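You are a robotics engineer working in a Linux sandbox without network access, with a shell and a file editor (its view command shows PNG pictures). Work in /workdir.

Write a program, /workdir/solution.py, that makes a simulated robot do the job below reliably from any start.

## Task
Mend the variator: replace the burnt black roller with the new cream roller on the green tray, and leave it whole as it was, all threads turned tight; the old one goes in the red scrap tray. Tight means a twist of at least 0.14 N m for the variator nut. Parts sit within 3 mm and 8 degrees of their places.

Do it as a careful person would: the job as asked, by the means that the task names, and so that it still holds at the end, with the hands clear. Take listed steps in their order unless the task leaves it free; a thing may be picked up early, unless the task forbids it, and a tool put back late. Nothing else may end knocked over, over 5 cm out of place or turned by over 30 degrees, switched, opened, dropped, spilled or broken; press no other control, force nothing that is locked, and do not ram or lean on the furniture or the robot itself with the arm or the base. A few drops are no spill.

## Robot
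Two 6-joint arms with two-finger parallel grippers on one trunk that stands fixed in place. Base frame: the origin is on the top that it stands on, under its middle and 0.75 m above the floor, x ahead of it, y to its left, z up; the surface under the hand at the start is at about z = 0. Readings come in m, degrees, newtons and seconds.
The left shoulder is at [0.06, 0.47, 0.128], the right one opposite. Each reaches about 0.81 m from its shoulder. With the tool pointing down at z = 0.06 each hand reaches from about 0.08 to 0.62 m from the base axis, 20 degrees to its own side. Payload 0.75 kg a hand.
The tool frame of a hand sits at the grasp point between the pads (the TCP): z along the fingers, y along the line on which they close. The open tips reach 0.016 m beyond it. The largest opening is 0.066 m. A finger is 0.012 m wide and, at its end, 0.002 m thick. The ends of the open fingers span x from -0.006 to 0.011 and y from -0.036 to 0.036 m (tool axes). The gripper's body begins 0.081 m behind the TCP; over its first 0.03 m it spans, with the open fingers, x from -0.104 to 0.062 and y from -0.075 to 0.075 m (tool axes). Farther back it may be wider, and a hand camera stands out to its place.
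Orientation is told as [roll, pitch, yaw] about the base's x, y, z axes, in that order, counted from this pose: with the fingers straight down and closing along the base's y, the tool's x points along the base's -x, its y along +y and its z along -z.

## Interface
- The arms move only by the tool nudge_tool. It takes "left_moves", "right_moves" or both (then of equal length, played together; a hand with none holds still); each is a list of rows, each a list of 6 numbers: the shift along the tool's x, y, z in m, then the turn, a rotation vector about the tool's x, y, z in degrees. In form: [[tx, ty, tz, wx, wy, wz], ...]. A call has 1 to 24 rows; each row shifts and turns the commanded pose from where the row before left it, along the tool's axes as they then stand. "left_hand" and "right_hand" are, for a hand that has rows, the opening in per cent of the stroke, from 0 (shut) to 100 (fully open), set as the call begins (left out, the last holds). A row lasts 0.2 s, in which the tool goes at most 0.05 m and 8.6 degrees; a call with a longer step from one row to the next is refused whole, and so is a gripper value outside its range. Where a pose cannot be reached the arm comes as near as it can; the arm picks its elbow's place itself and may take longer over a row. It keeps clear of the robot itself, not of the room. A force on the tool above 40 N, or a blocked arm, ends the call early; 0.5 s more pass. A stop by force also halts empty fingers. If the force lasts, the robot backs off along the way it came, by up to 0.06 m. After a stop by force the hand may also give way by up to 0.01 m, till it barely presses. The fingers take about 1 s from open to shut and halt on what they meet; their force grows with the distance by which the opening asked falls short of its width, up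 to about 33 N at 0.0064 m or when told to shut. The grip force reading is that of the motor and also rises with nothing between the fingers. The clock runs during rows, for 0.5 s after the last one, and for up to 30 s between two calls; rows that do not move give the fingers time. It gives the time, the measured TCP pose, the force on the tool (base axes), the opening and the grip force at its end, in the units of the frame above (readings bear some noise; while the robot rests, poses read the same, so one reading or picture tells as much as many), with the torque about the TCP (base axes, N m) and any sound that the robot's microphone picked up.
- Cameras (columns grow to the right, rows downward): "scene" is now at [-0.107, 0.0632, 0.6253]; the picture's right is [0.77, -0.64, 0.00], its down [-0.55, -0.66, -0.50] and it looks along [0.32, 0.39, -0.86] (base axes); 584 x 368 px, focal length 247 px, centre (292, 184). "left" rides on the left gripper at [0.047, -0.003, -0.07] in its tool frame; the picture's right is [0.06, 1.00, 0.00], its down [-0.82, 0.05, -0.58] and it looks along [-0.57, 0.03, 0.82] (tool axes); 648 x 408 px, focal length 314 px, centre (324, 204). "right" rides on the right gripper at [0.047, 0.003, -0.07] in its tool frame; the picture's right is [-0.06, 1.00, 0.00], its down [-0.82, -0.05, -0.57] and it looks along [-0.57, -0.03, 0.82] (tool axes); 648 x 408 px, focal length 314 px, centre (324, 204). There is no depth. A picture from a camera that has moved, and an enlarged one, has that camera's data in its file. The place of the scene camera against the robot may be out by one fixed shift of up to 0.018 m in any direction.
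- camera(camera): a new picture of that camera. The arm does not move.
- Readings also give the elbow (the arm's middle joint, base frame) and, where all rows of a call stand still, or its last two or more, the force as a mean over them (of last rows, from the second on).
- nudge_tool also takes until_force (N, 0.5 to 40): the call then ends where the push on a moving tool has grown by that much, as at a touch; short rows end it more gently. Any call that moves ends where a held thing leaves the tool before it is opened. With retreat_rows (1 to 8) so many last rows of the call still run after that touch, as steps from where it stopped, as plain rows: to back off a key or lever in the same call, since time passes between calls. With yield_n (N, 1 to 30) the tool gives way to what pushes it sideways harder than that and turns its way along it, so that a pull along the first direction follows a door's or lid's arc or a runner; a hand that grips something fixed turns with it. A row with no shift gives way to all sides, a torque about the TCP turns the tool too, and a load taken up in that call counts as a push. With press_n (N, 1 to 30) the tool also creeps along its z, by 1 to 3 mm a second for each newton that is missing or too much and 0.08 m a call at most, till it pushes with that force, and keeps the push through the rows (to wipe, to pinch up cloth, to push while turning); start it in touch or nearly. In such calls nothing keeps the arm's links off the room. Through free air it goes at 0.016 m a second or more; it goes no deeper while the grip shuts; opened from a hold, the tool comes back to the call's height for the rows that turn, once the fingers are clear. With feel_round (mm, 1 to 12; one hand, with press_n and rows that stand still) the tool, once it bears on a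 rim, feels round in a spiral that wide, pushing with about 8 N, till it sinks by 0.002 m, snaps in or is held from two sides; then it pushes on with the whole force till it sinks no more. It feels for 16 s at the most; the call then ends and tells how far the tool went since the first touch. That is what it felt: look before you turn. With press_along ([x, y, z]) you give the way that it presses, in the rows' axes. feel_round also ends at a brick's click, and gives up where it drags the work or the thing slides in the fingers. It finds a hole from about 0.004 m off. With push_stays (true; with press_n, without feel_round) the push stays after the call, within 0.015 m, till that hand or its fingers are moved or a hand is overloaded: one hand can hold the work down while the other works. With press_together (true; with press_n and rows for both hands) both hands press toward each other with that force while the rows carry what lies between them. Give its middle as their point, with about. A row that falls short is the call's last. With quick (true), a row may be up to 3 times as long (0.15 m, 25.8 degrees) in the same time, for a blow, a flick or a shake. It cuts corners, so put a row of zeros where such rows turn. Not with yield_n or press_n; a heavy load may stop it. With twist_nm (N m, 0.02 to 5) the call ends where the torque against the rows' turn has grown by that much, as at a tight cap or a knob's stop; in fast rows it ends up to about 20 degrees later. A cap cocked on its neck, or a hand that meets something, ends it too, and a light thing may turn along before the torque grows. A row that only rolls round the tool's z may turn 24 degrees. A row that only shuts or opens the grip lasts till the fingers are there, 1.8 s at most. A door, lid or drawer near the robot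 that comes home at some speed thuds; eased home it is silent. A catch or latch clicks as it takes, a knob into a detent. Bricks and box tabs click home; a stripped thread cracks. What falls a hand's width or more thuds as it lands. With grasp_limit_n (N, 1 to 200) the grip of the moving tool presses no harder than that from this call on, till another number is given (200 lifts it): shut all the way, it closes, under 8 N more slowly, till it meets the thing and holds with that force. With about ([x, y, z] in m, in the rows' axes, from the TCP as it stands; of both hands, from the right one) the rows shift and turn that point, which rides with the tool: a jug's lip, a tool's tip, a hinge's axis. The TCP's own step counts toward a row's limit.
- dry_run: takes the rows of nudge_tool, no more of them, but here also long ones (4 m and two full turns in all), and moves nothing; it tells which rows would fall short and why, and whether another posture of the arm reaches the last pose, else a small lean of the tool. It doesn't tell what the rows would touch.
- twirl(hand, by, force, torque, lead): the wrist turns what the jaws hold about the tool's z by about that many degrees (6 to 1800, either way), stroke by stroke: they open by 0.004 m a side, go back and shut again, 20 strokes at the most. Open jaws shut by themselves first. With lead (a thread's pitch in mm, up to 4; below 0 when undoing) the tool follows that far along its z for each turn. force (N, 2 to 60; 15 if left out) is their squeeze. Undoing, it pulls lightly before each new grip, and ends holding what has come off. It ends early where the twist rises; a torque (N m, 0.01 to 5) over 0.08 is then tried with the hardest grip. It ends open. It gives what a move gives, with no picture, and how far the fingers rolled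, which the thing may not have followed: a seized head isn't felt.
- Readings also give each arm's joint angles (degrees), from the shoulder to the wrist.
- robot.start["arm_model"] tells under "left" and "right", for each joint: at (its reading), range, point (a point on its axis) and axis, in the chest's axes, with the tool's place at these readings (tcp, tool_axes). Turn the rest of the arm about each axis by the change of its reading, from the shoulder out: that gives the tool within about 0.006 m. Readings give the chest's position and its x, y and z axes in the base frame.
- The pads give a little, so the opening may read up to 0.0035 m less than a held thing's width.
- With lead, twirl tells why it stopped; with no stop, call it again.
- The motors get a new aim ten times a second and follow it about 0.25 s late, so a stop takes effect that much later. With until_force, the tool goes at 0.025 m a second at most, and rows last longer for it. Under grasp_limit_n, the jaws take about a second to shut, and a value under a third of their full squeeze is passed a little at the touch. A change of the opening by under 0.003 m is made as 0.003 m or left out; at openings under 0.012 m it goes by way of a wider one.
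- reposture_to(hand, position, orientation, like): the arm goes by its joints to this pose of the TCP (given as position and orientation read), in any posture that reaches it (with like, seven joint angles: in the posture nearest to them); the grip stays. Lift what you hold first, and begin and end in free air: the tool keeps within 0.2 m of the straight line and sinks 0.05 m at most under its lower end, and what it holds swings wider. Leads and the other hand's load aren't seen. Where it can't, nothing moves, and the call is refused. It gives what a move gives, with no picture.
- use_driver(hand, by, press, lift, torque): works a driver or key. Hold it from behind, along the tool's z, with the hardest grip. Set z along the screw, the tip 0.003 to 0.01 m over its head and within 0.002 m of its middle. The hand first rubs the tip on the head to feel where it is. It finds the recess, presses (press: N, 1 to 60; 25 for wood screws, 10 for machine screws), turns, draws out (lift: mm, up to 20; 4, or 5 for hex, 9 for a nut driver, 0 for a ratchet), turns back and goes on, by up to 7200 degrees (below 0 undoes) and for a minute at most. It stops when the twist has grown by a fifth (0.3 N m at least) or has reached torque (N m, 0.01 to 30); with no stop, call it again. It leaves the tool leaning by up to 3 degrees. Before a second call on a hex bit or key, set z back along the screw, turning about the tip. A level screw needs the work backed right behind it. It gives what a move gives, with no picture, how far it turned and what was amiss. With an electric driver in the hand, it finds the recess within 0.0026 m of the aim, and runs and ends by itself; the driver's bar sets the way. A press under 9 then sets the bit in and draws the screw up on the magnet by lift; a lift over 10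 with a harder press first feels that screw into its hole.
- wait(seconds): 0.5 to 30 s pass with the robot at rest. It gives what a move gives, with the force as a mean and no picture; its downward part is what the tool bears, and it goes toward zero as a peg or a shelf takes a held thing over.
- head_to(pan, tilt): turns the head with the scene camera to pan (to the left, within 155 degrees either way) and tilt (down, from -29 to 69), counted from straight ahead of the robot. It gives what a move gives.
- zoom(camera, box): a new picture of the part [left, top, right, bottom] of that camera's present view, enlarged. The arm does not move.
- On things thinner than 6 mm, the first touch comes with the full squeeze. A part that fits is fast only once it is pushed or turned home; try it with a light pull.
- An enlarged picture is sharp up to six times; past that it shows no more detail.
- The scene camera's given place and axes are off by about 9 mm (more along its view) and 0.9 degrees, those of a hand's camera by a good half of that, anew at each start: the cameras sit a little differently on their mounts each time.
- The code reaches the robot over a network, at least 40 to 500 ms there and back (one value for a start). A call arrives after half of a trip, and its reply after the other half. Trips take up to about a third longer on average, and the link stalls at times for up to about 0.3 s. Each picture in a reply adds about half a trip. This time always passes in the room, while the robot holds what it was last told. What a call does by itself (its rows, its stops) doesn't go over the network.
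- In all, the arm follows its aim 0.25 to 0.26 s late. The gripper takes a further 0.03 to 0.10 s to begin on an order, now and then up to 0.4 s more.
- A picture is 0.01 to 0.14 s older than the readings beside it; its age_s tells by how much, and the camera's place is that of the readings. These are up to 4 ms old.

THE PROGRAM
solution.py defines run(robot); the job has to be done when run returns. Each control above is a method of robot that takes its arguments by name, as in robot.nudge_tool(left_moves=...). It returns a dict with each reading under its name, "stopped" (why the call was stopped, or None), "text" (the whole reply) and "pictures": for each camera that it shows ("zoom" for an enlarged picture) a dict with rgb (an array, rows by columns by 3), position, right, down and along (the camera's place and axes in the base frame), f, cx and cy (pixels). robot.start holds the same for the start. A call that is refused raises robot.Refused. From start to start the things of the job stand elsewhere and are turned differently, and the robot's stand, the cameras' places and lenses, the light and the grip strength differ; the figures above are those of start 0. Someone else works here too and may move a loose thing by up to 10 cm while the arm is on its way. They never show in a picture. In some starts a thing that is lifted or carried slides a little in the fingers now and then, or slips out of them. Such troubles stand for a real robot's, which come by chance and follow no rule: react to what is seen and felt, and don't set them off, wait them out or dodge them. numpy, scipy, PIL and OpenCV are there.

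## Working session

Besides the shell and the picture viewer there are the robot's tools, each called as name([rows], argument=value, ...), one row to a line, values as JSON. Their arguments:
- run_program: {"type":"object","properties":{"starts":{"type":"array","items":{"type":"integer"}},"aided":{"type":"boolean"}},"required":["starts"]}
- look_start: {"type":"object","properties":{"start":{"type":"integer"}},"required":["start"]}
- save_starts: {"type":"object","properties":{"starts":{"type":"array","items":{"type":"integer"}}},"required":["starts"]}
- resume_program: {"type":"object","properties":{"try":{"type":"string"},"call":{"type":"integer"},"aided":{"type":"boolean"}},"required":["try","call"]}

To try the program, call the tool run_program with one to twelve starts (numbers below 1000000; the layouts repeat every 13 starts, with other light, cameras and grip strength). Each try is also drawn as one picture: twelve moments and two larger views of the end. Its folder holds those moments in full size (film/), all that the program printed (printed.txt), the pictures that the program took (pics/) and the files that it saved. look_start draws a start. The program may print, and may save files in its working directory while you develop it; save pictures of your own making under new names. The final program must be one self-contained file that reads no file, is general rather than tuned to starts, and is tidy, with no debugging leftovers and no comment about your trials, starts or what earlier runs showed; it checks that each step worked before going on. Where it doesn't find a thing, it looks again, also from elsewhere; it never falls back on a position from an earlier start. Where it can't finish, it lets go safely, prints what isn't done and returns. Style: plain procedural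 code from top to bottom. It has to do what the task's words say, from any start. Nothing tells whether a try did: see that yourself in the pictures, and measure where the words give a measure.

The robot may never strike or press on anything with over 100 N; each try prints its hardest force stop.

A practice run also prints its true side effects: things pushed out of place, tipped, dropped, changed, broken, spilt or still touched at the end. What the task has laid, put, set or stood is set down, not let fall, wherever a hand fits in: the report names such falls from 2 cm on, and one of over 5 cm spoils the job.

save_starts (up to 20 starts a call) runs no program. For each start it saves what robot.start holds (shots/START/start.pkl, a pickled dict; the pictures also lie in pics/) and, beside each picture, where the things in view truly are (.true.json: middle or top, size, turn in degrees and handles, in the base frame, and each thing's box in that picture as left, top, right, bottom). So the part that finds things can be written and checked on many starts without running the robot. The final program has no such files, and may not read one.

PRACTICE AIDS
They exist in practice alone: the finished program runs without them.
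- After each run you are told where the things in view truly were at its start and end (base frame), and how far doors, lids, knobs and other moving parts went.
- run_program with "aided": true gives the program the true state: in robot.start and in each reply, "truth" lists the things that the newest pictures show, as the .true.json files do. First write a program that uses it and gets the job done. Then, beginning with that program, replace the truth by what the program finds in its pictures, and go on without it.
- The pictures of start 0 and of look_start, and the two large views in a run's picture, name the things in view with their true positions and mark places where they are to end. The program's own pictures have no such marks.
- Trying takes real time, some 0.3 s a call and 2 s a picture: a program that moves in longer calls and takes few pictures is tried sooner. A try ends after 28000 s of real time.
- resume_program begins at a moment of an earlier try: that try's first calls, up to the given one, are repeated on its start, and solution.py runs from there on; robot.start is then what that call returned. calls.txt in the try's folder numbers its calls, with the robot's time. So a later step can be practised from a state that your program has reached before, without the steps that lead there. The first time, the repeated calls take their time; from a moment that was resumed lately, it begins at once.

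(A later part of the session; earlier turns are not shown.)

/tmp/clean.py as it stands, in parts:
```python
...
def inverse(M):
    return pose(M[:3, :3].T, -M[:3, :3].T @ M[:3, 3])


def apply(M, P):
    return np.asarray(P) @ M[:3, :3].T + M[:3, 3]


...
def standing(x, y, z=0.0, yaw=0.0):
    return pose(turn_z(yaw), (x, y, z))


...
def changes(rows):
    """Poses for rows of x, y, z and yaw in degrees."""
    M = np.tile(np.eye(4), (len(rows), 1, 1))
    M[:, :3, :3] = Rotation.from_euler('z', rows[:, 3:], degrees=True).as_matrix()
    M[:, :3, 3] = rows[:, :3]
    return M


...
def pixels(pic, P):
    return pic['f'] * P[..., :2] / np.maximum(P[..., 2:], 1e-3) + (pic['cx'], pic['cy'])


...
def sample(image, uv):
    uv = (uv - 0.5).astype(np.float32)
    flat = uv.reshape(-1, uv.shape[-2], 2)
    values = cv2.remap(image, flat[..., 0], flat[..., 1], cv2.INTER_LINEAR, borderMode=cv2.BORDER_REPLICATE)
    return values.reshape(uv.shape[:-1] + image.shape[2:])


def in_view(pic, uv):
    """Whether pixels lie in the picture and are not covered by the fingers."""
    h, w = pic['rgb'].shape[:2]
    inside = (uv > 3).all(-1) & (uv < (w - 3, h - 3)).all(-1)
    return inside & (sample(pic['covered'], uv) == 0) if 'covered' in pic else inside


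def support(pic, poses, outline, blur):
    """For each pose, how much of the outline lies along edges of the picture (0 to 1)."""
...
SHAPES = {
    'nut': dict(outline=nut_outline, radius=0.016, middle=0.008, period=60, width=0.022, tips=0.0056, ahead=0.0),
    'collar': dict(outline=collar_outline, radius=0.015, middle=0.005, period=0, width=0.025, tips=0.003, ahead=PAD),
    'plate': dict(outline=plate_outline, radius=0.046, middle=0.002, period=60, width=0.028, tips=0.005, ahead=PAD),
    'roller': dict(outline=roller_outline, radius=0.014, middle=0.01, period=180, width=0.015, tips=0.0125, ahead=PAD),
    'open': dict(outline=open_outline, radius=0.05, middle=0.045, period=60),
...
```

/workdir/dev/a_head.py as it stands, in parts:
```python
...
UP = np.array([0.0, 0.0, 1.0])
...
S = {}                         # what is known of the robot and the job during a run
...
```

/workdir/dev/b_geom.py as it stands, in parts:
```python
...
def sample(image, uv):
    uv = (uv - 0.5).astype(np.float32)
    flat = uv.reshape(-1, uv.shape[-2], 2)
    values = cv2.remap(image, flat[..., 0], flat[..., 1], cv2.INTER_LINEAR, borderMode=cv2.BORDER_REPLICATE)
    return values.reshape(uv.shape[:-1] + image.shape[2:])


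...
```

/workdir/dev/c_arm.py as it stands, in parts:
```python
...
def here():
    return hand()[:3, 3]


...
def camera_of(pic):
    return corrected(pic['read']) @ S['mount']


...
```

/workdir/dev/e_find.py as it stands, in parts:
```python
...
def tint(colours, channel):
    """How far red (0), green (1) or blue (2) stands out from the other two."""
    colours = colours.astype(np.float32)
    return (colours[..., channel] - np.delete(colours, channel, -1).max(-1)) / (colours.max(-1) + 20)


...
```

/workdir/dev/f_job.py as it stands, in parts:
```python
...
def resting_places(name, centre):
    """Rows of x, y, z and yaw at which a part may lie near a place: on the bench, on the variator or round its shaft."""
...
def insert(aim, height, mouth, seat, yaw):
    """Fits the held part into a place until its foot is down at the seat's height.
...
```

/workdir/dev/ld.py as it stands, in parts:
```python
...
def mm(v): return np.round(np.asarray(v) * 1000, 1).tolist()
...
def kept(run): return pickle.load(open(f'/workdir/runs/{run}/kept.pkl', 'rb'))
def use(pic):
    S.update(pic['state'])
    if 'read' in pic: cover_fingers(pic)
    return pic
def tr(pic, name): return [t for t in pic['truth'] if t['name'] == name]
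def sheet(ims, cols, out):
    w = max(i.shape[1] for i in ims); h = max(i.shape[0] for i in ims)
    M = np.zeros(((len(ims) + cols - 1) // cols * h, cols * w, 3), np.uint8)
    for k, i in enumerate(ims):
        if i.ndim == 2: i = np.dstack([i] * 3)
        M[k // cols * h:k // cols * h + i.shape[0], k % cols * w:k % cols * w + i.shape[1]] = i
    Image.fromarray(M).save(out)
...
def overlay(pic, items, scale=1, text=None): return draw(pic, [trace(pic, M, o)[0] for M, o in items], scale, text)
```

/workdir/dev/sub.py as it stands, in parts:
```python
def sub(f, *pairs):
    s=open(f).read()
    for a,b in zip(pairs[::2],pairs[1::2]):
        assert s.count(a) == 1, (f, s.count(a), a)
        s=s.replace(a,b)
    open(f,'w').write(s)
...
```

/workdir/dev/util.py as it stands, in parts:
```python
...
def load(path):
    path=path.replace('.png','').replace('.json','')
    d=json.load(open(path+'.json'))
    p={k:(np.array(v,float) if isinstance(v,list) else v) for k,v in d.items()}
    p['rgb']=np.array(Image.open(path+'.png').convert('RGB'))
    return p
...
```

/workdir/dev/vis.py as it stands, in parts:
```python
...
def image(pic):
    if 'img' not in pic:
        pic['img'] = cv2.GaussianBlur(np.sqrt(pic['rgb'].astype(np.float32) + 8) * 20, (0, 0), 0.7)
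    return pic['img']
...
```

```bash
cd /workdir; cat dev/f_job.py
```

```text
# ---------------------------------------------------------------- looking

def on_axis(z):
    return apply(S['variator'], z * UP)


def shade(pic, M):
    """How light the top of a roller is."""
    uv = pixels(pic, apply(inverse(camera_of(pic)) @ M, grid(span(0.004, 0.002), span(0.004, 0.002), [0.0195])))
    return np.median(sample(pic['rgb'], uv[None])[0].sum(1))


def has_colour(name, pic, M):
    """Tells the brass collar from other rings, and the two rollers from each other."""
    if name == 'collar':
        uv = pixels(pic, apply(inverse(camera_of(pic)) @ M, ring(0.0108, 0.009, 24)[:, 0]))
        red, green, blue = sample(pic['rgb'], uv[None])[0].astype(float).T
        return np.median((green - blue) / (red + 20)) > 0.2
    return not name.endswith('roller') or (shade(pic, M) > S['half shade']) == (name == 'new roller')


def sight(name, guess, reach, **spread):
    """A part's pose in the base frame from a new picture, or None."""
    pic = picture_of(name, guess, reach)
    M, quality = fit(pic, name, guess, reach, **spread)
    M = camera_of(pic) @ M
    return M if quality > 0.5 and has_colour(name, pic, M) else None


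def see(name, guess, reach, **spread):
    M = sight(name, guess, reach, **spread)
    if M is None:
        lose(name, guess[:3, 3])
        raise Trouble(f'the {name} is not where it was')
    return upright(M)


def see_variator(reach=0.004, rise=0.002, lean=1.0, swing=6, least=0.55):
    """Measures anew where the variator stands and how the hand leans; returns the picture."""
    name = 'open' if 'plate' in S['off'] else 'closed'
    for spread in ((reach, rise, swing, lean), (max(reach, 0.015), max(rise, 0.004), 30, max(lean, 2.0))):
        pic = picture_of(name, S['variator'], spread[0])
        M, quality = fit(pic, name, S['variator'], *spread)
        if quality > least:
            level_by(pic, M)
            seen = camera_of(pic) @ M
            S['variator'] = standing(*apply(seen, 0.06 * UP)[:2], 0, yaw_of(seen))
            return pic
    raise Trouble('the variator is not where it was')


def over_variator(yaw, opening, height=0.125):
    travel(on_axis(CLEAR), yaw, opening)
    move(on_axis(height))
    return see_variator(0.008)


def scene_picture():
    pic = dict(S['robot'].camera(camera='scene')['pictures']['scene'])
    keep(pic)  #D
    return pic


def survey():
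    """Finds the variator and the trays roughly with the scene camera, turning the head if need be."""
    pan, tilt = S['head']
    for turn_head in (None, (pan - 15, tilt), (pan + 15, tilt - 8), (pan, tilt)):
        if turn_head:
            note(S['robot'].head_to(pan=turn_head[0], tilt=turn_head[1]))
        pic = scene_picture()
        camera = given_camera(pic)
        found = {colour: find_tray(pic, camera, colour, BENCH_MIDDLE, BENCH_REACH) for colour in ('green', 'red')}
        found['variator'] = find_stand(pic, camera, yaw_of(S['variator']))
        if all(M is not None for M in found.values()):
            S.update({name: pose(t=S['scene offset']) @ M for name, M in found.items()})
            return
    raise Trouble('the variator or a tray is not in sight')


def calibrate():
    """Measures the hand camera's place on the gripper, with the fingers at two openings."""
    for _ in range(3):
        pics = [photo()]
        move(yaw=S['yaw'] + 24, opening=0.04, rest=2)
        pics.append(photo())
        mount, quality = fit_mount(pics)
        move(opening=STROKE, rest=3)
        say('MOUNT', mm(mount[:3, 3] - NOMINAL_MOUNT[:3, 3]), quality)  #D
        if quality > 0.6:
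            S['mount'], S['calibrated'] = mount, True
            return
    raise Trouble('the fingers are not made out in the picture')


def get_bearings():
    """Finds the variator with both cameras, and the trays. A held part is put down on the way."""
    travel(*S['home'])
    survey()
    if S['held']:
        park()
    rough = on_axis(0)
    yaw = bearing(rough) - 90
    travel(rough - 0.056 * turn_z(yaw)[:, 0] + 0.19 * UP, yaw, STROKE)
    if not S['calibrated']:
        calibrate()
    see_variator(0.05, 0.008, 3.0, 30, 0.4)
    travel(on_axis(CLEAR))
    see_variator(0.012, 0.004, 2.0, 10)
    S['scene offset'] = S['scene offset'] + on_axis(0) - rough
    for colour in ('green', 'red'):
        S[colour] = pose(t=on_axis(0) - rough) @ S[colour]


def see_tray(colour):
    """Measures where a tray is, from above it."""
    travel(S[colour][:3, 3] + CLEAR * UP, roomy_yaw(S[colour][:3, 3]))
    pic = photo()
    tray = find_tray(pic, camera_of(pic), colour, S[colour][:3, 3], 0.04)
    if tray is None:
        raise Trouble(f'the {colour} tray is not where it was')
    S[colour] = tray
    return tray


def resting_places(name, centre):
    """Rows of x, y, z and yaw at which a part may lie near a place: on the bench, on the variator or round its shaft."""
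    shape, axis = SHAPES[name], on_axis(0)[:2]
    yaws = np.arange(0, shape['period'] or 1, math.degrees(0.0035 / shape['radius']))
    rows = grid(centre[0] + span(0.13, 0.002), centre[1] + span(0.13, 0.002), [0], yaws)
    rows[np.linalg.norm(rows[:, :2] - axis, axis=1) < 0.058, 2] = 0.033 if 'plate' in S['off'] else 0.052
    if name.endswith('roller'):
        taken = [pocket(k)[:2, 3] for k in range(6) if k != S['pocket']]
        return rows[np.min([np.linalg.norm(rows[:, :2] - p, axis=1) for p in taken], 0) > 0.012]
    threaded = grid(*axis[:, None] + span(0.002, 0.001), np.arange(SEAT[name], SHAFT_TOP, 0.002), yaws)
    return np.concatenate([rows, threaded])


def search_below(name):
    """Looks for a part under and around the hand; its pose or None."""
    pic, rows = photo(), resting_places(name, here())
    view = inverse(camera_of(pic))
    rows = rows[in_view(pic, pixels(pic, apply(view, rows[:, :3] + SHAPES[name]['middle'] * UP))[:, None])[:, 0]]
    outline = SHAPES[name]['outline'](np.array([0.0, 0.001, 0.2]))
    score = support(pic, view @ changes(rows), outline[::len(outline) // 30], 1.2)
    for _ in range(4):
        best = rows[score.argmax()]
        say('  CANDIDATE', mm(best[:3]), best[3], '%.2f' % score.max())  #D
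        M = sight(name, standing(*best), 0.005, rise=0.008, lean=3.0, swing=min(15, SHAPES[name]['period']))
        if M is not None:
            return upright(M)
        score[np.linalg.norm(rows[:, :2] - best[:2], axis=1) < 0.012] = 0
    return None


def search(name):
    """Finds a lost part: from above the place where it was last known, then from all over the bench."""
    last = S['lost'][name][:2]
    places = grid([0.13, 0.25, 0.37], [0.13, 0.25, 0.37, 0.49])
    places = places[np.linalg.norm(places - SHOULDER, axis=1) > 0.17]
    places = [last, last, *places[np.argsort(np.linalg.norm(places - last, axis=1))]]
    for k, place in enumerate(places):
        travel((*place, 0.18), bearing(place) + (-90, 90)[k % 2], STROKE)
        M = search_below(name)
        if M is not None:
            S['loose'][name] = M
            del S['lost'][name]
            return
    raise Trouble(f'the {name} is nowhere to be seen')


# ---------------------------------------------------------------- handling parts

def grip_place(name, foot, yaw):
    """Where the TCP has to be to grip a part."""
    shape = SHAPES[name]
    return foot + (shape['tips'] + TIP) * UP + turn_z(yaw)[:, 0] * shape['ahead']


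def grip(name, p):
    """Comes down to p and shuts the fingers on a part."""
    if not descend(p) and here()[2] > p[2] + 0.0025:
        raise Trouble(f'the fingers met something above the {name}')
    if abs(shut() - SHAPES[name]['width']) > 0.003:
        raise Trouble(f'the fingers did not close on the {name}')


def hold(name, M):
    S['held'], S['in hand'] = name, inverse(pose(turn_z(hand_yaw()) @ POINT_DOWN, here())) @ M
    S['off'].add(name)
    S['loose'].pop(name, None)


def take(name, M, yaw, look_again):
    """Goes to a part at M, measures it once more from close by, and grips it."""
    move(grip_place(name, M[:3, 3], yaw) + 0.018 * UP, yaw, step=0.015, opening=SHAPES[name]['width'] + 0.012)
    M = look_again(M)
    grip(name, grip_place(name, M[:3, 3], yaw))
    hold(name, M)
    parts()  #D


def held_pose():
    return hand() @ S['in hand']


def look_in_hand():
    """Measures how the held part sits between the fingers."""
    name = S['held']
    for reach in (0.003, 0.008):
        pic = picture_of(name, held_pose(), reach + 0.002)
        M, quality = fit(pic, name, upright(held_pose()), reach, reach + 0.001, 1500 * reach * bool(SHAPES[name]['period']), 1000 * reach)
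        say('IN HAND', name, mm(S['in hand'][:3, 3]), '->', mm((S['mount'] @ M)[:3, 3]), 'lean %.1f' % lean_of(S['mount'] @ M))  #D
        parts()  #D
        if quality > 0.5:
            S['in hand'] = S['mount'] @ M
            return
    raise Trouble(f'the {name} is not made out between the fingers')


def holding_at(foot):
    """Where the TCP has to be for the held part's foot to be at a place."""
    return foot - turn_z(S['yaw']) @ POINT_DOWN @ S['in hand'][:3, 3]


def lift(height):
    """Draws the held part straight up until its foot is at that height."""
    if not go_up(height - held_pose()[2, 3]):
        raise Trouble(f"the {S['held']} is stuck")
    look_in_hand()


def insert(aim, height, mouth, seat, yaw):
    """Fits the held part into a place until its foot is down at the seat's height.

    It is measured with its foot at height; aim() then gives the place, which it first meets at the mouth's height."""
    name, place = S['held'], aim(False)
    for _ in range(4):
        move(holding_at(place + height * UP), yaw, step=0.01)
        look_in_hand()
        if lean_of(S['in hand']) > 5:
            raise Trouble(f'the {name} is tilted in the fingers')
        place = aim(True)
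        if descend(holding_at(place + (mouth + 0.002) * UP)) and not touch_down(0.006, 0.001):
            if descend(here() - (held_pose()[2, 3] - seat - 0.002) * UP, steer=False):
                touch_down(0.008)
        say('FOOT', name, mm(held_pose()[:3, 3] - place - seat * UP)); parts()  #D
        for _ in range(2):
            if seat + 0.002 < held_pose()[2, 3] < mouth + 0.004:
                feel_in()
                say('FELT', mm(held_pose()[:3, 3] - place - seat * UP)); parts()  #D
        if abs(held_pose()[2, 3] - seat) < 0.0025:
            return
        if not go_up(height + 0.008 - held_pose()[2, 3]):
            break
    raise Trouble(f'the {name} does not go down to its seat')


def set_down(spot):
    """Stands the held part on a level place and backs off."""
    name = S['held']
    travel(spot + CLEAR * UP, roomy_yaw(spot))
    move(holding_at(spot + 0.04 * UP))
    if descend(holding_at(spot + 0.003 * UP)) and not touch_down(0.02):
        raise Trouble(f'nothing was felt under the {name}')
    if held_pose()[2, 3] > spot[2] + 0.012:
        S['taken'].append(spot[:2])
        raise Trouble(f'something is in the way of the {name}')
    M = S['loose'][name] = standing(*held_pose()[:2, 3], spot[2], yaw_of(held_pose()))
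    release()
    move(S['goal'] + 0.04 * UP, step=0.015)
    S['loose'][name] = see(name, M, 0.01, rise=0.004)
    parts()  #D


def free_spot(name):
    """A bare place on the bench near the variator."""
    size = 0.056 if name == 'plate' else 0.02
    spots = grid(np.arange(0.02 + size, BACK - 0.11, 0.01), np.arange(0.12 + size, 0.53 - size, 0.01))
    things = [(SHOULDER, 0.195 - size), (S['variator'][:2, 3], 0.08 if name == 'plate' else 0.105)]
    things += [(S[tray][:2, 3], 0.075) for tray in ('green', 'red')] + [(p, 0.06) for p in S['taken']]
    things += [(M[:2, 3], 0.08 if other == 'plate' else 0.045) for other, M in S['loose'].items()]
    room = np.min([np.linalg.norm(spots - centre, axis=1) - radius - size for centre, radius in things], 0)
    cost = np.linalg.norm(spots - S['variator'][:2, 3], axis=1) + 20 * np.maximum(-room, 0)
    return np.array([*spots[cost.argmin()], 0.0])


def park():
    set_down(free_spot(S['held']))


def grip_yaw(name, M):
    """The hand's yaw for gripping a loose part; beside the variator, the camera is on the outer side."""
    p, inward = M[:3, 3], on_axis(0)[:2] - M[:2, 3]
    yaw = roomy_yaw(p)
    if 0.015 < np.linalg.norm(inward) < 0.1:
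        yaw = wrist_yaw(p, math.degrees(math.atan2(inward[1], inward[0])), 180, yaw)
    if name == 'nut':
        return wrist_yaw(p, yaw_of(M) + 90, 60, yaw)
    return wrist_yaw(p, yaw_of(M), 180, yaw) if name.endswith('roller') else yaw


def fetch(name):
    """Picks up a loose part."""
    M, fine = S['loose'][name], 5 if SHAPES[name]['period'] else 0
    over = np.linalg.norm(M[:2, 3] - on_axis(0)[:2]) < 0.06
    travel((*M[:2, 3], 0.125 if over else 0.075), grip_yaw(name, M), SHAPES[name]['width'] + 0.012)
    M = see(name, M, 0.01, rise=0.006)
    take(name, M, grip_yaw(name, M), lambda M: see(name, M, 0.003, rise=0.003, swing=fine))
    lift(SHAFT_TOP + 0.008 if over else M[2, 3] + 0.02)


# ---------------------------------------------------------------- the nut

def see_nut(pic, foot, spread):
    """The height and yaw of the nut on the shaft; its foot is within spread of a height."""
    V, outline = inverse(camera_of(pic)) @ S['variator'], nut_top()
    rows = grid(span(0.0008, 0.0004), span(0.0008, 0.0004), foot + span(spread, 0.0005), span(30, 3))
    M, quality = refine([(pic, outline)], best_pose(pic, V, outline[::2], rows, 2.0),
                        [0.002, 0.002, 0.003, 0.1, 0.1, 3], (4, 3, 2, 2), 0.013 * UP)
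    # The line of sight to the nut's top meets the shaft's axis at the true height.
    (farther, top), aside = np.linalg.lstsq(np.c_[apply(M, 0.013 * UP), -V[:3, 2]], V[:3, 3], rcond=None)[:2]
    say('NUT', mm((inverse(V) @ M)[:3, 3]), mm(top - 0.013), 'size %.3f' % (farther * np.median(S['nut sizes'])), 'aside', mm(aside ** 0.5), 'yaw %.1f' % yaw_of(camera_of(pic) @ M), 'q %.2f' % quality); parts('nut', 'pulley')  #D
    if quality < 0.5 or aside > 0.0015 ** 2 or abs(farther - 1) > 0.04:
        raise Trouble('the nut is not seen on the shaft')
    S['nut sizes'].append(farther * np.median(S['nut sizes']))
    return top - 0.013, yaw_of(camera_of(pic) @ M)


def grip_nut(foot, end, spread):
    """Grips the nut on the shaft with the wrist near one end of its travel; returns the nut's height."""
    start = bearing(on_axis(0)) + end
    if abs(S['yaw'] - start) > 35:
        roll(S['yaw'] + 60 * round((start - S['yaw']) / 60))
    foot, yaw = see_nut(see_variator(), foot, spread)
    yaw = wrist_yaw(on_axis(0), yaw + 90, 60, start)
    p = grip_place('nut', on_axis(foot), yaw)
    move((*S['goal'][:2], min(S['goal'][2], p[2] + 0.01)), yaw)
    grip('nut', p)
    return foot


def turn_nut(by, spin=22.0, **options):
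    """Turns the gripped nut, counterclockwise if positive, and follows it down; returns how far it went."""
    yaw, lower = S['yaw'], S['goal'] + PITCH * min(by, 0) / 360 * UP
    if spin > 8:
        if by < 0:
            move(lower)
        roll(yaw + by, spin, **options)
    else:
        move(lower, yaw + by, spin=spin, **options)
    return S['yaw'] - yaw


def stroke_room(sign):
    return sign * 168 - (S['yaw'] - bearing(here()))


def let_go_of_nut():
    S['held'] = None
    move(opening=0.036, rest=2)
    move(S['goal'] + 0.022 * UP)


def unscrew_nut():
    """Ends with the nut in the hand, above the shaft."""
    over_variator(bearing(on_axis(0)) - 135, 0.036)
    foot, spread = 0.079, 0.008
    for stroke in range(16):
        foot, spread = grip_nut(foot, -135, spread), 0.002
        turned = turn_nut(48, 4.0) if foot < SEAT['nut'] + 0.001 else 0
        turned += turn_nut(stroke_room(1))
        foot = min(foot + PITCH * turned / 360, NUT_FREE + 0.0012)
        say('TURNED', turned, mm(foot))  #D
        if foot > NUT_FREE or stroke > 8:
            start = here()[2]
            hold('nut', standing(*on_axis(foot), S['yaw'] + 90))
            if go_up(0.012, 10) and here()[2] > start + 0.006:
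                lift(SHAFT_TOP + 0.012)
                return
            S['off'].remove('nut')
        let_go_of_nut()
    raise Trouble('the nut does not come off')


def shaft(measure):
    if measure:
        see_variator()
    return on_axis(0)


def start_nut():
    """Sets the held nut on the shaft and gives it the first turn."""
    travel(on_axis(CLEAR), bearing(on_axis(0)) + 160)
    insert(shaft, SHAFT_TOP + 0.014, SHAFT_TOP, NUT_FREE, S['yaw'])
    S['held'] = None
    S['off'].remove('nut')
    turn_nut(stroke_room(-1), 8.0, twist_nm=0.15)
    let_go_of_nut()


def twist():
    return S['reply']['left_wrist_torque'][2]


def tighten_nut():
    foot, spread = 0.079, 0.008
    for _ in range(16):
        foot, spread = grip_nut(foot, 135, spread), 0.002
        if foot > SEAT['nut'] + 0.002:
            foot += PITCH / 360 * turn_nut(stroke_room(-1), twist_nm=0.12)
        else:
            turn_nut(stroke_room(-1), 6.0, twist_nm=0.08)
            while stroke_room(-1) < -6 and twist() < TIGHT:
                turn_nut(-6, 3.0)
        tight = twist() >= TIGHT
        let_go_of_nut()
        if tight:
            if abs(see_nut(see_variator(), foot, 0.003)[0] - SEAT['nut']) > 0.002:
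                raise Trouble('the nut binds before it is down')
            return
    raise Trouble('the nut does not get tight')


def put_on_nut():
    if 'nut' in S['off']:
        fetch('nut')
        start_nut()
    else:
        over_variator(bearing(on_axis(0)) + 135, 0.036)
    tighten_nut()


# ---------------------------------------------------------------- collar and plate

def seat_of(name):
    return S['variator'] @ pose(t=SEAT[name] * UP)


def see_seat(name):
    see_variator()
    return seat_of(name)


def take_off(name):
    if name in S['off']:
        return
    if name == 'nut':
        unscrew_nut()
    else:
        over_variator(bearing(on_axis(0)), SHAPES[name]['width'] + 0.012)
        take(name, seat_of(name), S['yaw'], lambda _: see_seat(name))
        lift(SHAFT_TOP + 0.008)
    park()


def put_on(name):
    """The plate hides the variator while it is carried, so that is measured before."""
    if name not in S['off']:
        return
    if name == 'plate':
        over_variator(bearing(on_axis(0)), 0.04)
    fetch(name)
    yaw = bearing(on_axis(0))
    if name == 'plate':
        yaw = wrist_yaw(on_axis(0), yaw_of(S['variator']) - yaw_of(pose(POINT_DOWN) @ S['in hand']))
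    travel(on_axis(CLEAR), yaw)
    insert(lambda measure: shaft(measure and name == 'collar'), SHAFT_TOP + 0.012, SHOULDER_TOP, SEAT[name], yaw)
    release()
    S['loose'][name] = seat_of(name)
    go_up(0.125 - here()[2])
    M = S['loose'][name] = see(name, seat_of(name), 0.004, rise=0.004, swing=SHAPES[name]['period'] / 4)
    miss = inverse(seat_of(name)) @ M
    say('SEATED', name, mm(miss[:3, 3]), yaw_of(miss))  #D
    if np.linalg.norm(miss[:3, 3]) > 0.004 or name == 'plate' and abs(yaw_of(miss)) > 5:
        fetch(name)
        raise Trouble(f'the {name} did not sit right')
    S['off'].remove(name)
    del S['loose'][name]
    parts()  #D


# ---------------------------------------------------------------- the rollers

def pocket(k):
    return S['variator'] @ pose(turn_z(60 * k)) @ pose(t=(POCKET_RING, 0, POCKET_FLOOR))


def pocket_yaw():
    """The hand's yaw at the pocket: the camera on the outer side, unless the wrist cannot turn so far."""
    M = pocket(S['pocket'])
    yaw = wrist_yaw(M[:3, 3], yaw_of(M) + 180)
    return yaw if abs(yaw - bearing(M[:3, 3])) < 168 else wrist_yaw(M[:3, 3], yaw_of(M))


def see_pocket(measure=True):
    if measure:
        see_variator()
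    return pocket(S['pocket'])


def roller_shades():
    over_variator(bearing(on_axis(0)), STROKE, CLEAR)
    pic = photo()
    say('SHADES', [int(shade(pic, pocket(k))) for k in range(6)])  #D
    return np.array([shade(pic, pocket(k)) for k in range(6)])


def take_old_roller():
    shades = roller_shades()
    if shades.min() > 0.7 * np.sort(shades)[1]:
        raise Trouble('no roller looks burnt')
    S['pocket'], S['half shade'] = int(shades.argmin()), 0.41 * np.median(shades)
    travel((*pocket(S['pocket'])[:2, 3], CLEAR), pocket_yaw(), 0.027)
    take('old roller', see_pocket(), pocket_yaw(), lambda _: see_pocket())
    lift(0.06)


def in_red_tray(M):
    return np.abs(apply(inverse(S['red']), M[:3, 3])[:2]).max() < 0.034


def scrap_old_roller():
    """Also serves as the check that the roller lies in the tray."""
    if 'old roller' not in S['off']:
        take_old_roller()
    else:
        see_tray('red')
        S['loose']['old roller'] = see('old roller', S['loose']['old roller'], 0.012, rise=0.004)
        if in_red_tray(S['loose']['old roller']):
            return
        fetch('old roller')
    set_down(see_tray('red')[:3, 3] - (0.004, 0, 0))


def fit_new_roller():
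    if 'new roller' not in S['loose']:
        tray = see_tray('green')
        S['loose']['new roller'] = see('new roller', tray, 0.02, rise=0.004)
    fetch('new roller')
    travel((*pocket(S['pocket'])[:2, 3], CLEAR), pocket_yaw())
    see_variator(0.008)
    insert(lambda measure: see_pocket(measure)[:3, 3] * (1, 1, 0), 0.056, 0.04, POCKET_FLOOR, pocket_yaw())
    release(0.008)
    S['loose']['new roller'] = pocket(S['pocket'])
    go_up(0.03)
    M = S['loose']['new roller'] = see('new roller', see_pocket(), 0.004, rise=0.004, swing=6)
    say('SEATED roller', mm(M[:3, 3] - pocket(S['pocket'])[:3, 3]))  #D
    if np.linalg.norm(M[:3, 3] - pocket(S['pocket'])[:3, 3]) > 0.006:
        raise Trouble('the new roller does not lie in its pocket')
    del S['loose']['new roller']
    parts()  #D
```

```bash
cd /workdir; cat dev/h_run.py dev/i_final.py dev/e_find.py dev/dbg.py dev/z_dev.py dev/mk.sh dev/mk.py dev/final.sh dev/L
```

```text
# ---------------------------------------------------------------- the job

def begin(robot):
    S.clear()
    S.update(robot=robot, error=np.eye(3), rise=0.0, mount=NOMINAL_MOUNT, calibrated=False, variator=pose(),
             sinking=False, held=None, off=set(), loose={}, lost={}, taken=[], head=robot.start['head pan, tilt'])
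    S['nut sizes'], S['scene offset'] = [0.987], np.zeros(3)
    pic = note(robot.start)['pictures']['left']
    S['lens'] = dict(f=pic['f'], cx=pic['cx'], cy=pic['cy'], size=pic['rgb'].shape[1::-1])
    S.update(aim=S['read'], goal=here(), yaw=hand_yaw(), home=(here(), hand_yaw()))


def back_off():
    travel(*S['home'])


def draw_back():
    if not S['held'] and S['width'] < 0.05:
        release(0.008)
    if here()[2] < CLEAR:
        go_up(CLEAR - here()[2])


def recover():
    """After a trouble: empties the hand, finds what is lost or has moved, and clears strays off the variator."""
    draw_back()
    if not S['lost']:
        get_bearings()
    for name in list(S['lost']):
        search(name)
    for name, M in list(S['loose'].items()):
        if name in SEAT and np.linalg.norm(M[:2, 3] - on_axis(0)[:2]) < 0.06 + SHAPES[name]['radius']:
            fetch(name)
            park()


def attempt(what, step):
    for tried in range(5):
        try:
            if tried:
                recover()
            command_afresh()
            step()
            return True
        except (Trouble, S['robot'].Refused) as trouble:
            print(f'Could not {what} yet: {trouble}')
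            say('TROUBLE', what, trouble); parts(); scene_picture(); photo()  #D
    return False


def give_up():
    """Leaves nothing in the hand, and the hand clear."""
    for step in (draw_back, lambda: S['held'] and park(), draw_back, back_off):
        try:
            step()
        except (Trouble, S['robot'].Refused) as trouble:
            print(f'While stopping: {trouble}')


STEPS = [
    ('find the variator', get_bearings),
    ('take off the nut', lambda: take_off('nut')),
    ('take off the collar', lambda: take_off('collar')),
    ('take off the ramp plate', lambda: take_off('plate')),
    ('put the burnt roller in the scrap tray', scrap_old_roller),
    ('fit the new roller', fit_new_roller),
    ('put on the ramp plate', lambda: put_on('plate')),
    ('put on the collar', lambda: put_on('collar')),
    ('screw on the nut', put_on_nut),
    ('check the scrap tray', scrap_old_roller),
    ('back off', back_off),
]

def run(robot):
    begin(robot)
    for k, (what, step) in enumerate(STEPS):
        if not attempt(what, step):
            give_up()
            print('Not done: ' + '; '.join(what for what, _ in STEPS[k:]))
            return
    print('The variator is mended and the burnt roller lies in the scrap tray.')

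# ---------------------------------------------------------------- finding by colour

def tint(colours, channel):
    """How far red (0), green (1) or blue (2) stands out from the other two."""
    colours = colours.astype(np.float32)
    return (colours[..., channel] - np.delete(colours, channel, -1).max(-1)) / (colours.max(-1) + 20)


def is_tray(colours, colour):
    return tint(colours, 0) > 0.36 if colour == 'red' else tint(colours, 1) > 0.1


def from_above(pic, camera, centre, reach, step):
    """A square of the bench: its points, their colours, and whether they are in view."""
    axis = span(reach, step)
    points = (centre + grid(axis, axis, [0])).reshape(len(axis), len(axis), 3)
    uv = pixels(pic, apply(inverse(camera), points))
    return points, sample(pic['rgb'], uv), in_view(pic, uv)


def find_tray(pic, camera, colour, centre, reach):
    """The pose of the red or the green tray within reach of a place, or None."""
    points, colours, seen = from_above(pic, camera, np.array([*centre[:2], 0.012]), reach + 0.07, 0.002)
    votes = (np.where(is_tray(colours, colour), 1, -1) * seen).astype(np.float32)
    patch, best, tray = grid(span(0.07, 0.002), span(0.07, 0.002), [0]), 0.42, None
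    for yaw in range(0, 90, 10):
        size = np.abs(patch @ turn_z(yaw)).max(1).reshape(71, 71)
        kernel = np.select([size < 0.040, size < 0.052], [1.0, -1.0])
        score = cv2.filter2D(votes, -1, kernel / np.abs(kernel).sum(), borderType=cv2.BORDER_CONSTANT)
        if score.max() > best:
            best, tray = score.max(), standing(*points.reshape(-1, 3)[score.argmax(), :2], TRAY_FLOOR, yaw)
    say('  TRAY', colour, '%.2f' % best, tray is not None and mm(tray[:3, 3])); S['score'] = best  #D
    return tray


def find_stand(pic, camera, yaw):
    """Where the variator stands, told by the near side of its blue foot, or None."""
    spots = grid(span(BENCH_REACH, 0.003), span(BENCH_REACH, 0.003), [0]) + BENCH_MIDDLE
    facing = np.degrees(np.arctan2(camera[1, 3] - spots[:, 1], camera[0, 3] - spots[:, 0]))
    poses = inverse(camera) @ changes(np.c_[spots, facing])

    def blue(radius, z):
        arc = ring(radius, z, 16, start=-70, end=70)[:, 0]
        uv = pixels(pic, arc @ np.swapaxes(poses[:, :3, :3], 1, 2) + poses[:, None, :3, 3])
        uv = np.array_split(uv, 4)
        return np.concatenate([np.clip(tint(sample(pic['rgb'], part), 2), 0, 0.2).mean(1) for part in uv])

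    score = blue(0.059, 0.013) - blue(0.07, 0.0)
    say('  STAND %.2f' % score.max(), mm(spots[score.argmax()])); S['score'] = score; S['spots'] = spots  #D
    return standing(*spots[score.argmax()], yaw) if score.max() > 0.065 else None

# ---- development helpers
import pickle, time, base64, zlib, copy, traceback
LOGF = open('log.txt', 'w')
KEPT = []
MARKS = {}
CALLS = [0]
class Counted:
    def __init__(self, robot):
        self._r = robot
        self.start, self.Refused = robot.start, robot.Refused
    def __getattr__(self, name):
        f = getattr(self._r, name)
        def g(*a, **k):
            CALLS[0] += 1
            r = f(*a, **k)
            if 'truth' in r: TRUTH[:] = r['truth']
            return r
        return g
TRUTH = []
def say(*a):
    print(*a, file=LOGF, flush=True)
def mm(v):
    return np.round(np.asarray(v) * 1000, 1).tolist()
def extra(r):
    return [l[:400] for l in r['text'].split('\n') if not l.startswith(('left_', 'right_', 'chest', 'head', 'clock', 'left joints'))]
MOVES = []
def log(r):
    MOVES.append(dict(clock=r['clock'], aim=S['aim'], read=S['read'], q=r['left_joint angles'], F=r['left_wrist_force'], T=r['left_wrist_torque'], stopped=r['stopped']))
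    say('  #%d t=%.1f' % (CALLS[0], r['clock']), 'at', mm(here()), 'slack', mm(S['goal'] - here()), 'yaw %.1f/%.1f' % (S['yaw'], wrap(yaw_of(hand() @ pose(POINT_DOWN)) - S['yaw'])), 'lean %.1f' % lean_of(hand()), 'F', r['left_wrist_force'], 'Tz', r['left_wrist_torque'][2], 'w', r['left_gripper_width'], r['left_grip_force'], *extra(r))
def keep(pic):
    pic['index'] = len(KEPT)
    KEPT.append(dict({k: v for k, v in pic.items() if k != 'covered'}, state={k: S[k] for k in ('error', 'rise', 'mount')}, clock=S['reply']['clock'], truth=list(TRUTH), call=CALLS[0]))
    say('  PIC', pic['index'], '#%d' % CALLS[0])
def plain(v):
        return {k: plain(x) for k, x in v.items() if not isinstance(k, tuple) and k not in ('robot', 'pictures', 'truth')}
    return v
def mark(name):
    MARKS[name] = (CALLS[0], copy.deepcopy(plain(S)))
    say('MARK', name, CALLS[0])
def dump():
    pickle.dump(MOVES, open('moves.pkl', 'wb'))
    pickle.dump(KEPT, open('kept.pkl', 'wb'))
    pickle.dump(MARKS, open('marks.pkl', 'wb'))
def restore(robot):
    if not RESUME:
        return None
    name, CALLS[0], state = pickle.loads(zlib.decompress(base64.b64decode(RESUME)))
    S.clear(); S.update(state, robot=robot)
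    TRUTH[:] = robot.start.get('truth', [])
    if 'left_position' in robot.start:
        note(robot.start)
    return name
def truth(name):
    for t in TRUTH:
        if t['name'] == name:
            return t
def parts(*keys):
    keys = keys or ('variator', 'roller', 'ramp', 'collar')
    say('   TRUTH', *['%s %s %s %s;' % (t['name'].replace('variator ', '').split(' on ')[0], mm(t['centre']), t['yaw'], t['tilt']) for t in TRUTH if any(k in t['name'] for k in keys)])
FITS = []
def fitted(pic, name, M, q, guess):
    W = camera_of(pic) @ M
    FITS.append(dict(pic=pic['index'], name=name, M=M, q=q, guess=guess))
    say('  FIT', name, mm(W[:3, 3]), 'off', mm(W[:3, 3] - guess[:3, 3]), 'yaw %.1f lean %.1f q %.2f' % (yaw_of(W), lean_of(W), q))
def run(robot):
    robot = Counted(robot)
    try:
        name = restore(robot)
        if not name:
            begin(robot)
        else:
            command_afresh()
        names = [n for n, _ in STEPS]
        for what, step in STEPS[names.index(name) if name else 0:]:
            mark(what)
            if not attempt(what, step):
                print('GAVE UP'); say('GAVE UP'); give_up(); break
        else:
            print('DONE')
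    except Exception:
        say(traceback.format_exc()); print('FAILED', traceback.format_exc()[-300:])
    finally:
        dump(); pickle.dump(FITS, open('fits.pkl', 'wb'))
#!/bin/bash
cd /workdir; python dev/mk.py a_head b_geom c_arm d_shapes e_find f_job h_run dbg z_dev "$@" && python -c "import ast;ast.parse(open('solution.py').read())"
"""mk.py files... [-r run mark]: builds solution.py"""
import sys, pickle, zlib, base64
a = sys.argv[1:]; res = None
if '-r' in a:
    i = a.index('-r'); run, name = a[i + 1:i + 3]; a = a[:i]
    n, st = pickle.load(open(f'/workdir/runs/{run}/marks.pkl', 'rb'))[name]
    res = base64.b64encode(zlib.compress(pickle.dumps((name, n, st)))).decode()
    print('resume', run, 'call', n, 'size', len(res))
src = ''.join(open(f'/workdir/dev/{f}.py').read() + '\n' for f in a)
open('/workdir/solution.py', 'w').write(src + f'\nRESUME = {res!r}\n')
#!/bin/bash
# builds the clean program
cd /workdir/dev; cat a_head.py b_geom.py c_arm.py d_shapes.py e_find.py f_job.py h_run.py i_final.py | grep -v '#D$' > /tmp/clean.py
python - <<'PY'
import re, ast
s=open('/tmp/clean.py').read()
s=re.sub(r'\n*\n(# -{20,}[^\n]*\n)', r'\n\n\n\1', s)
s=re.sub(r'\n+\n(def run)', r'\n\n\n\1', s)
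s=re.sub(r'\n{4,}', '\n\n\n', s).replace('Rotation\n\n\n# ---','Rotation\n\n# ---').rstrip('\n')+'\n'
ast.parse(s); open('/workdir/solution.py','w').write(s)
print(s.count('\n'),'lines; longest',max(map(len,s.split('\n'))))
PY
#!/bin/bash
# L run width [from-pattern] [to-pattern]
f=/workdir/runs/$1/log.txt
if [ -n "$3" ]; then sed -n "/$3/,/${4:-ZZZZ}/p" $f; else cat $f; fi | sed 's/(left hand): the force on the tool changed by as much as was asked; the commanded pose now lies on the row.s line, as far along as the tool got/UF/; s/; the commanded pose now lies on the row.s line, as far along as the tool got//; s/ lean / l/; s/ yaw / y/; s/slack/sl/; s/, /,/g; s/^  *//' | cut -c1-${2:-200}
```

```bash
cd /workdir; cat dev/sub.py; python - <<'EOF'
import sys; sys.path.insert(0,'dev')
from sub import *
sub('b_geom', '''    uv = (uv - 0.5).astype(np.float32)
    flat = uv.reshape(-1, uv.shape[-2], 2)
    values = cv2.remap(image, flat[..., 0], flat[..., 1], cv2.INTER_LINEAR, borderMode=cv2.BORDER_REPLICATE)
    return values.reshape(uv.shape[:-1] + image.shape[2:])
''', '''    """An image's values at any array of pixels."""
    count = uv.size // 2
    rows = np.resize((uv - 0.5).astype(np.float32), (count // 512 + 1, 512, 2))
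    values = cv2.remap(image, rows, None, cv2.INTER_LINEAR, borderMode=cv2.BORDER_REPLICATE)
    return values.reshape((-1,) + image.shape[2:])[:count].reshape(uv.shape[:-1] + image.shape[2:])
''')
sub('e_find', '''        uv = np.array_split(uv, 4)
        return np.concatenate([np.clip(tint(sample(pic['rgb'], part), 2), 0, 0.2).mean(1) for part in uv])
''', '''        return np.clip(tint(sample(pic['rgb'], uv), 2), 0, 0.2).mean(1)
''')
sub('f_job', "sample(pic['rgb'], uv[None])[0].sum(1)", "sample(pic['rgb'], uv).sum(1)")
sub('f_job', "sample(pic['rgb'], uv[None])[0].astype", "sample(pic['rgb'], uv).astype")
sub('f_job', "SHAPES[name]['middle'] * UP))[:, None])[:, 0]]", "SHAPES[name]['middle'] * UP)))]")
EOF
cat dev/ld.py; ls runs | tail; dev/L 025_start7 220 'MARK put on the ramp' | tail -50
```

```text
def sub(f, *pairs):
    s=open(f).read()
    for a,b in zip(pairs[::2],pairs[1::2]):
        assert s.count(a) == 1, (f, s.count(a), a)
        s=s.replace(a,b)
    open(f,'w').write(s)
def cut(f, start, end, new):
    s=open(f).read(); a=s.index(start); b=s.index(end, a) if end else len(s)
    open(f,'w').write(s[:a]+new+s[b:])
"""loads the final-program parts into this namespace for offline use"""
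import pickle, json, sys, time
for _f in ('a_head', 'b_geom', 'c_arm', 'd_shapes', 'e_find'):
    try: exec(open(f'/workdir/dev/{_f}.py').read())
    except FileNotFoundError: pass
from PIL import Image
def log(r): pass
def say(*a): pass
def keep(p): pass
def fitted(*a): pass
def mm(v): return np.round(np.asarray(v) * 1000, 1).tolist()
def start(n): return pickle.load(open(f'/workdir/shots/{n}/start.pkl', 'rb'))
def true(n, cam='scene'): return {t['name']: t for t in json.load(open(f'/workdir/shots/{n}/pics/000_{cam}.true.json'))['things']}
def kept(run): return pickle.load(open(f'/workdir/runs/{run}/kept.pkl', 'rb'))
def use(pic):
    S.update(pic['state'])
    if 'read' in pic: cover_fingers(pic)
    return pic
def tr(pic, name): return [t for t in pic['truth'] if t['name'] == name]
def sheet(ims, cols, out):
    w = max(i.shape[1] for i in ims); h = max(i.shape[0] for i in ims)
    M = np.zeros(((len(ims) + cols - 1) // cols * h, cols * w, 3), np.uint8)
    for k, i in enumerate(ims):
        if i.ndim == 2: i = np.dstack([i] * 3)
        M[k // cols * h:k // cols * h + i.shape[0], k % cols * w:k % cols * w + i.shape[1]] = i
    Image.fromarray(M).save(out)
def draw(pic, uvs, scale=1, text=None):
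    im = cv2.resize(np.ascontiguousarray(pic['rgb']), None, fx=scale, fy=scale, interpolation=cv2.INTER_AREA if scale < 1 else cv2.INTER_CUBIC)
    for uv, col in zip(uvs, [(0, 255, 0), (255, 255, 0), (255, 0, 255), (0, 255, 255)] * 9):
        for u, v in uv:
            if abs(u) < 5000 and abs(v) < 5000: cv2.circle(im, (int(round(u * scale * 16 - 8)), int(round(v * scale * 16 - 8))), 12, col, -1, cv2.LINE_AA, 4)
    if text: cv2.putText(im, text, (2, 12), 0, 0.45, (255, 255, 0), 1, cv2.LINE_AA)
    return im
def overlay(pic, items, scale=1, text=None): return draw(pic, [trace(pic, M, o)[0] for M, o in items], scale, text)
021_start5
021_start6
021_start9
022_start9
023_start9
024_start9
025_start11
025_start12
025_start6
025_start7
TRUTH pulley [300.0,346.0,45.0] -86.0 0; cream roller [270.0,326.0,40.0] -143.0 90; ramp plate [177.0,293.0,7.0] -116.0 0; nut [298.0,469.0,7.0] 31.0 0; burnt black roller [365.0,151.0,14.0] 1.0 90;
#264 t=328.4 at [176.6,288.3,38.7] sl [2.8,-6.2,7.2] y-57.2/-0.0 l1.7 F [0.6,-0.3,-5.2] Tz -0.02 w 0.0269 32.5
PIC 44 #265
FIT plate [175.1,291.4,19.4] off [-0.1,-0.9,0.1] y-56.8 l0.8 q 0.83
IN HAND plate [3.5,1.0,19.5] -> [3.1,0.0,19.6] l1.1
TRUTH pulley [300.0,346.0,45.0] -86.0 0; cream roller [270.0,326.0,40.0] -143.0 90; ramp plate [174.0,298.0,26.0] -116.0 1; nut [298.0,469.0,7.0] 31.0 0; burnt black roller [365.0,151.0,14.0] 1.0 90;
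#266 t=330.0 at [178.2,284.9,124.8] sl [1.2,-2.8,10.2] y-57.2/0.1 l1.7 F [0.9,-0.7,-3.9] Tz -0.04 w 0.0269 32.6
#267 t=331.7 at [296.8,345.4,129.2] sl [5.3,-0.4,5.8] y-25.9/-0.5 l1.2 F [-4.0,0.1,-3.4] Tz -0.01 w 0.0269 32.7
#268 t=332.7 at [303.6,342.5,119.8] sl [1.3,1.1,0.8] y-25.9/-0.3 l0.6 F [0.5,0.7,1.1] Tz 0.02 w 0.0269 33.4
PIC 45 #269
FIT plate [301.1,344.3,96.2] off [0.5,0.3,-4.0] y-24.8 l0.4 q 0.73
IN HAND plate [3.1,0.0,19.6] -> [3.0,0.2,23.4] l0.9
TRUTH pulley [300.0,346.0,45.0] -86.0 0; cream roller [332.0,331.0,40.0] -26.0 89; cream roller [297.0,381.0,40.0] 94.0 89; cream roller [270.0,326.0,40.0] -143.0 90; ramp plate [299.0,345.0,103.0] -85.0 0; spacer collar
#270 t=334.3 at [303.2,342.8,108.6] sl [2.4,1.5,0.6] y-25.9/-0.4 l0.7 F [-0.9,-0.2,-0.4] Tz 0.01 w 0.0269 33.4
#271 t=335.4 at [303.9,343.8,102.7] sl [2.7,1.0,0.7] y-25.9/-0.2 l0.6 F [0.4,-0.2,-0.6] Tz 0.03 w 0.0269 33.0
#272 t=336.3 at [304.3,343.6,100.1] sl [2.8,1.0,0.4] y-25.9/-0.2 l0.6 F [0.0,0.7,0.4] Tz 0.01 w 0.0269 32.8
#273 t=337.2 at [304.4,343.9,98.2] sl [2.9,0.7,0.3] y-25.9/-0.0 l0.7 F [-3.8,-8.1,0.8] Tz 0.09 w 0.0214 0.5
TROUBLE put on the ramp plate the plate slipped out of the fingers
TRUTH pulley [300.0,346.0,45.0] -86.0 0; cream roller [332.0,331.0,40.0] -26.0 89; cream roller [297.0,382.0,40.0] 94.0 89; cream roller [270.0,326.0,40.0] -66.0 90; ramp plate [300.0,348.0,75.0] -83.0 14; spacer collar 
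PIC 46 #274
PIC 47 #275
#276 t=339.5 at [305.1,344.1,97.8] sl [2.2,0.5,0.7] y-25.9/-0.0 l0.4 F [0.5,-0.7,1.1] Tz 0.06 w 0.0292 0.1
#277 t=342.0 at [304.5,346.3,131.3] sl [2.8,-1.7,9.7] y-25.9/0.1 l1.6 F [0.1,0.1,-2.1] Tz 0.02 w 0.0292 0.0
#278 t=343.1 at [306.3,346.3,170.4] sl [1.0,-1.7,9.6] y-25.9/0.1 l1.6 F [0.6,0.3,-1.3] Tz -0.01 w 0.0292 0.1
#279 t=344.5 at [305.9,345.7,171.9] sl [1.4,-1.1,8.1] y-86.9/0.2 l1.6 F [0.5,-0.2,-1.0] Tz 0.0 w 0.0292 0.0
#280 t=346.0 at [305.1,345.7,173.6] sl [-0.7,-1.8,6.4] y-117.3/0.2 l1.4 F [1.5,-1.3,-0.3] Tz -0.03 w 0.066 0.1
PIC 48 #281
Traceback (most recent call last):
File "solution.py",line 1383,in run
if not attempt(what,step):
~~~~~~~^^^^^^^^^^^^
File "solution.py",line 1272,in attempt
recover()
~~~~~~~^^
File "solution.py",line 1261,in recover
search(name)
~~~~~~^^^^^^
File "solution.py",line 841,in search
M = search_below(name)
File "solution.py",line 820,in search_below
rows = rows[in_view(pic,pixels(pic,apply(view,rows[:,:3] + SHAPES[name]['middle'] * UP))[:,None])[:,0]]
~~~~~~~^^^^^^^^^^^^^^^^^^^^^^^^^^^^^^^^^^^^^^^^^^^^^^^^^^^^^^^^^^^^^^^^^^^^^^^^^^^^^^^^^^^
File "solution.py",line 165,in in_view
return inside & (sample(pic['covered'],uv) == 0) if 'covered' in pic else inside
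~~~~~~^^^^^^^^^^^^^^^^^^^^
File "solution.py",line 157,in sample
values = cv2.remap(image,flat[...,0],flat[...,1],cv2.INTER_LINEAR,borderMode=cv2.BORDER_REPLICATE)
cv2.error: OpenCV(4.12.0) /io/opencv/modules/imgproc/src/imgwarp.cpp:1713: error: (-215:Assertion failed) dst.cols < SHRT_MAX && dst.rows < SHRT_MAX && src.cols < SHRT_MAX && src.rows < SHRT_MAX in function 'remap'

Traceback (most recent call last):
  File "<stdin>", line 3, in <module>
  File "/workdir/dev/sub.py", line 2, in sub
    s=open(f).read()
      ~~~~^^^
FileNotFoundError: [Errno 2] No such file or directory: 'b_geom'
```

```bash
cd /workdir; cat > dev/sub.py <<'EOF'
import os
def _p(f): return f if os.path.exists(f) else f'/workdir/dev/{f}.py'
def sub(f, *pairs):
    f=_p(f); s=open(f).read()
    for a,b in zip(pairs[::2],pairs[1::2]):
        assert s.count(a) == 1, (f, s.count(a), a)
        s=s.replace(a,b)
    open(f,'w').write(s)
def cut(f, start, end, new):
    f=_p(f); s=open(f).read(); a=s.index(start); b=s.index(end, a) if end else len(s)
    open(f,'w').write(s[:a]+new+s[b:])
EOF
python - <<'EOF'
import sys; sys.path.insert(0,'dev')
from sub import *
sub('b_geom', '''    uv = (uv - 0.5).astype(np.float32)
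    flat = uv.reshape(-1, uv.shape[-2], 2)
    values = cv2.remap(image, flat[..., 0], flat[..., 1], cv2.INTER_LINEAR, borderMode=cv2.BORDER_REPLICATE)
    return values.reshape(uv.shape[:-1] + image.shape[2:])
''', '''    """An image's values at any array of pixels."""
    count = uv.size // 2
    rows = np.resize((uv - 0.5).astype(np.float32), (count // 512 + 1, 512, 2))
    values = cv2.remap(image, rows, None, cv2.INTER_LINEAR, borderMode=cv2.BORDER_REPLICATE)
    return values.reshape((-1,) + image.shape[2:])[:count].reshape(uv.shape[:-1] + image.shape[2:])
''')
sub('e_find', '''        uv = np.array_split(uv, 4)
        return np.concatenate([np.clip(tint(sample(pic['rgb'], part), 2), 0, 0.2).mean(1) for part in uv])
''', '''        return np.clip(tint(sample(pic['rgb'], uv), 2), 0, 0.2).mean(1)
''')
sub('f_job', "sample(pic['rgb'], uv[None])[0].sum(1)", "sample(pic['rgb'], uv).sum(1)")
sub('f_job', "sample(pic['rgb'], uv[None])[0].astype", "sample(pic['rgb'], uv).astype")
sub('f_job', "SHAPES[name]['middle'] * UP))[:, None])[:, 0]]", "SHAPES[name]['middle'] * UP)))]")
EOF
cat > dev/t12.py <<'EOF'
exec(open('/workdir/dev/ld.py').read())
exec(''.join(l for l in open('/workdir/dev/f_job.py') if not l.rstrip().endswith('#D')))
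for run in ('025_start7', '025_start11'):
    K = kept(run); marks = pickle.load(open(f'/workdir/runs/{run}/marks.pkl', 'rb'))
    S.update(list(marks.values())[-1][1])
    pic = use(K[-1]); S['read'] = pic['read']
    name = 'plate'
    t = time.time()
    rows = resting_places(name, here())
    view = inverse(camera_of(pic))
    rows = rows[in_view(pic, pixels(pic, apply(view, rows[:, :3] + SHAPES[name]['middle'] * UP)))]
    outline = SHAPES[name]['outline'](np.array([0.0, 0.001, 0.2]))
    score = support(pic, view @ changes(rows), outline[::len(outline) // 30], 1.2)
    print(run, len(rows), time.time() - t, [(x['centre'], x['yaw'], x['tilt']) for x in tr(pic, 'ramp plate')])
    items = []
    for _ in range(4):
        best = rows[score.argmax()]; print(mm(best[:3]), best[3], score.max())
        items.append((view @ standing(*best), outline))
        score[np.linalg.norm(rows[:, :2] - best[:2], axis=1) < 0.012] = 0
    Image.fromarray(overlay(pic, items[:2], 1.5)).save(f'/tmp/{run}.png')
sheet([np.array(Image.open(f'/tmp/{r}.png')) for r in ('025_start7', '025_start11')], 2, '/tmp/a.png')
EOF
python dev/t12.py
```

```text
025_start7 164094 0.7202022075653076 [([0.299, 0.346, 0.057], -76.0, 0)]
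[301.8, 345.6, 52.0] 43.59461484691047 0.6408075697703207
[319.3, 369.7, 33.0] 26.156768908146283 0.2257193727775027
[339.3, 347.7, 33.0] 43.59461484691047 0.22200519065043256
[313.3, 261.7, 0.0] 52.313537816292566 0.21952757140805546
025_start11 135142 0.5957944393157959 [([-0.001, 0.203, 0.007], -142.0, 0)]
[0.9, 194.3, 0.0] 43.59461484691047 0.522411544426327
[90.9, 256.3, 0.0] 30.51623039283733 0.2291949575459794
[64.9, 254.3, 0.0] 52.313537816292566 0.22396412017612002
[-9.1, 156.3, 0.0] 47.95407633160151 0.2200977601953564
```

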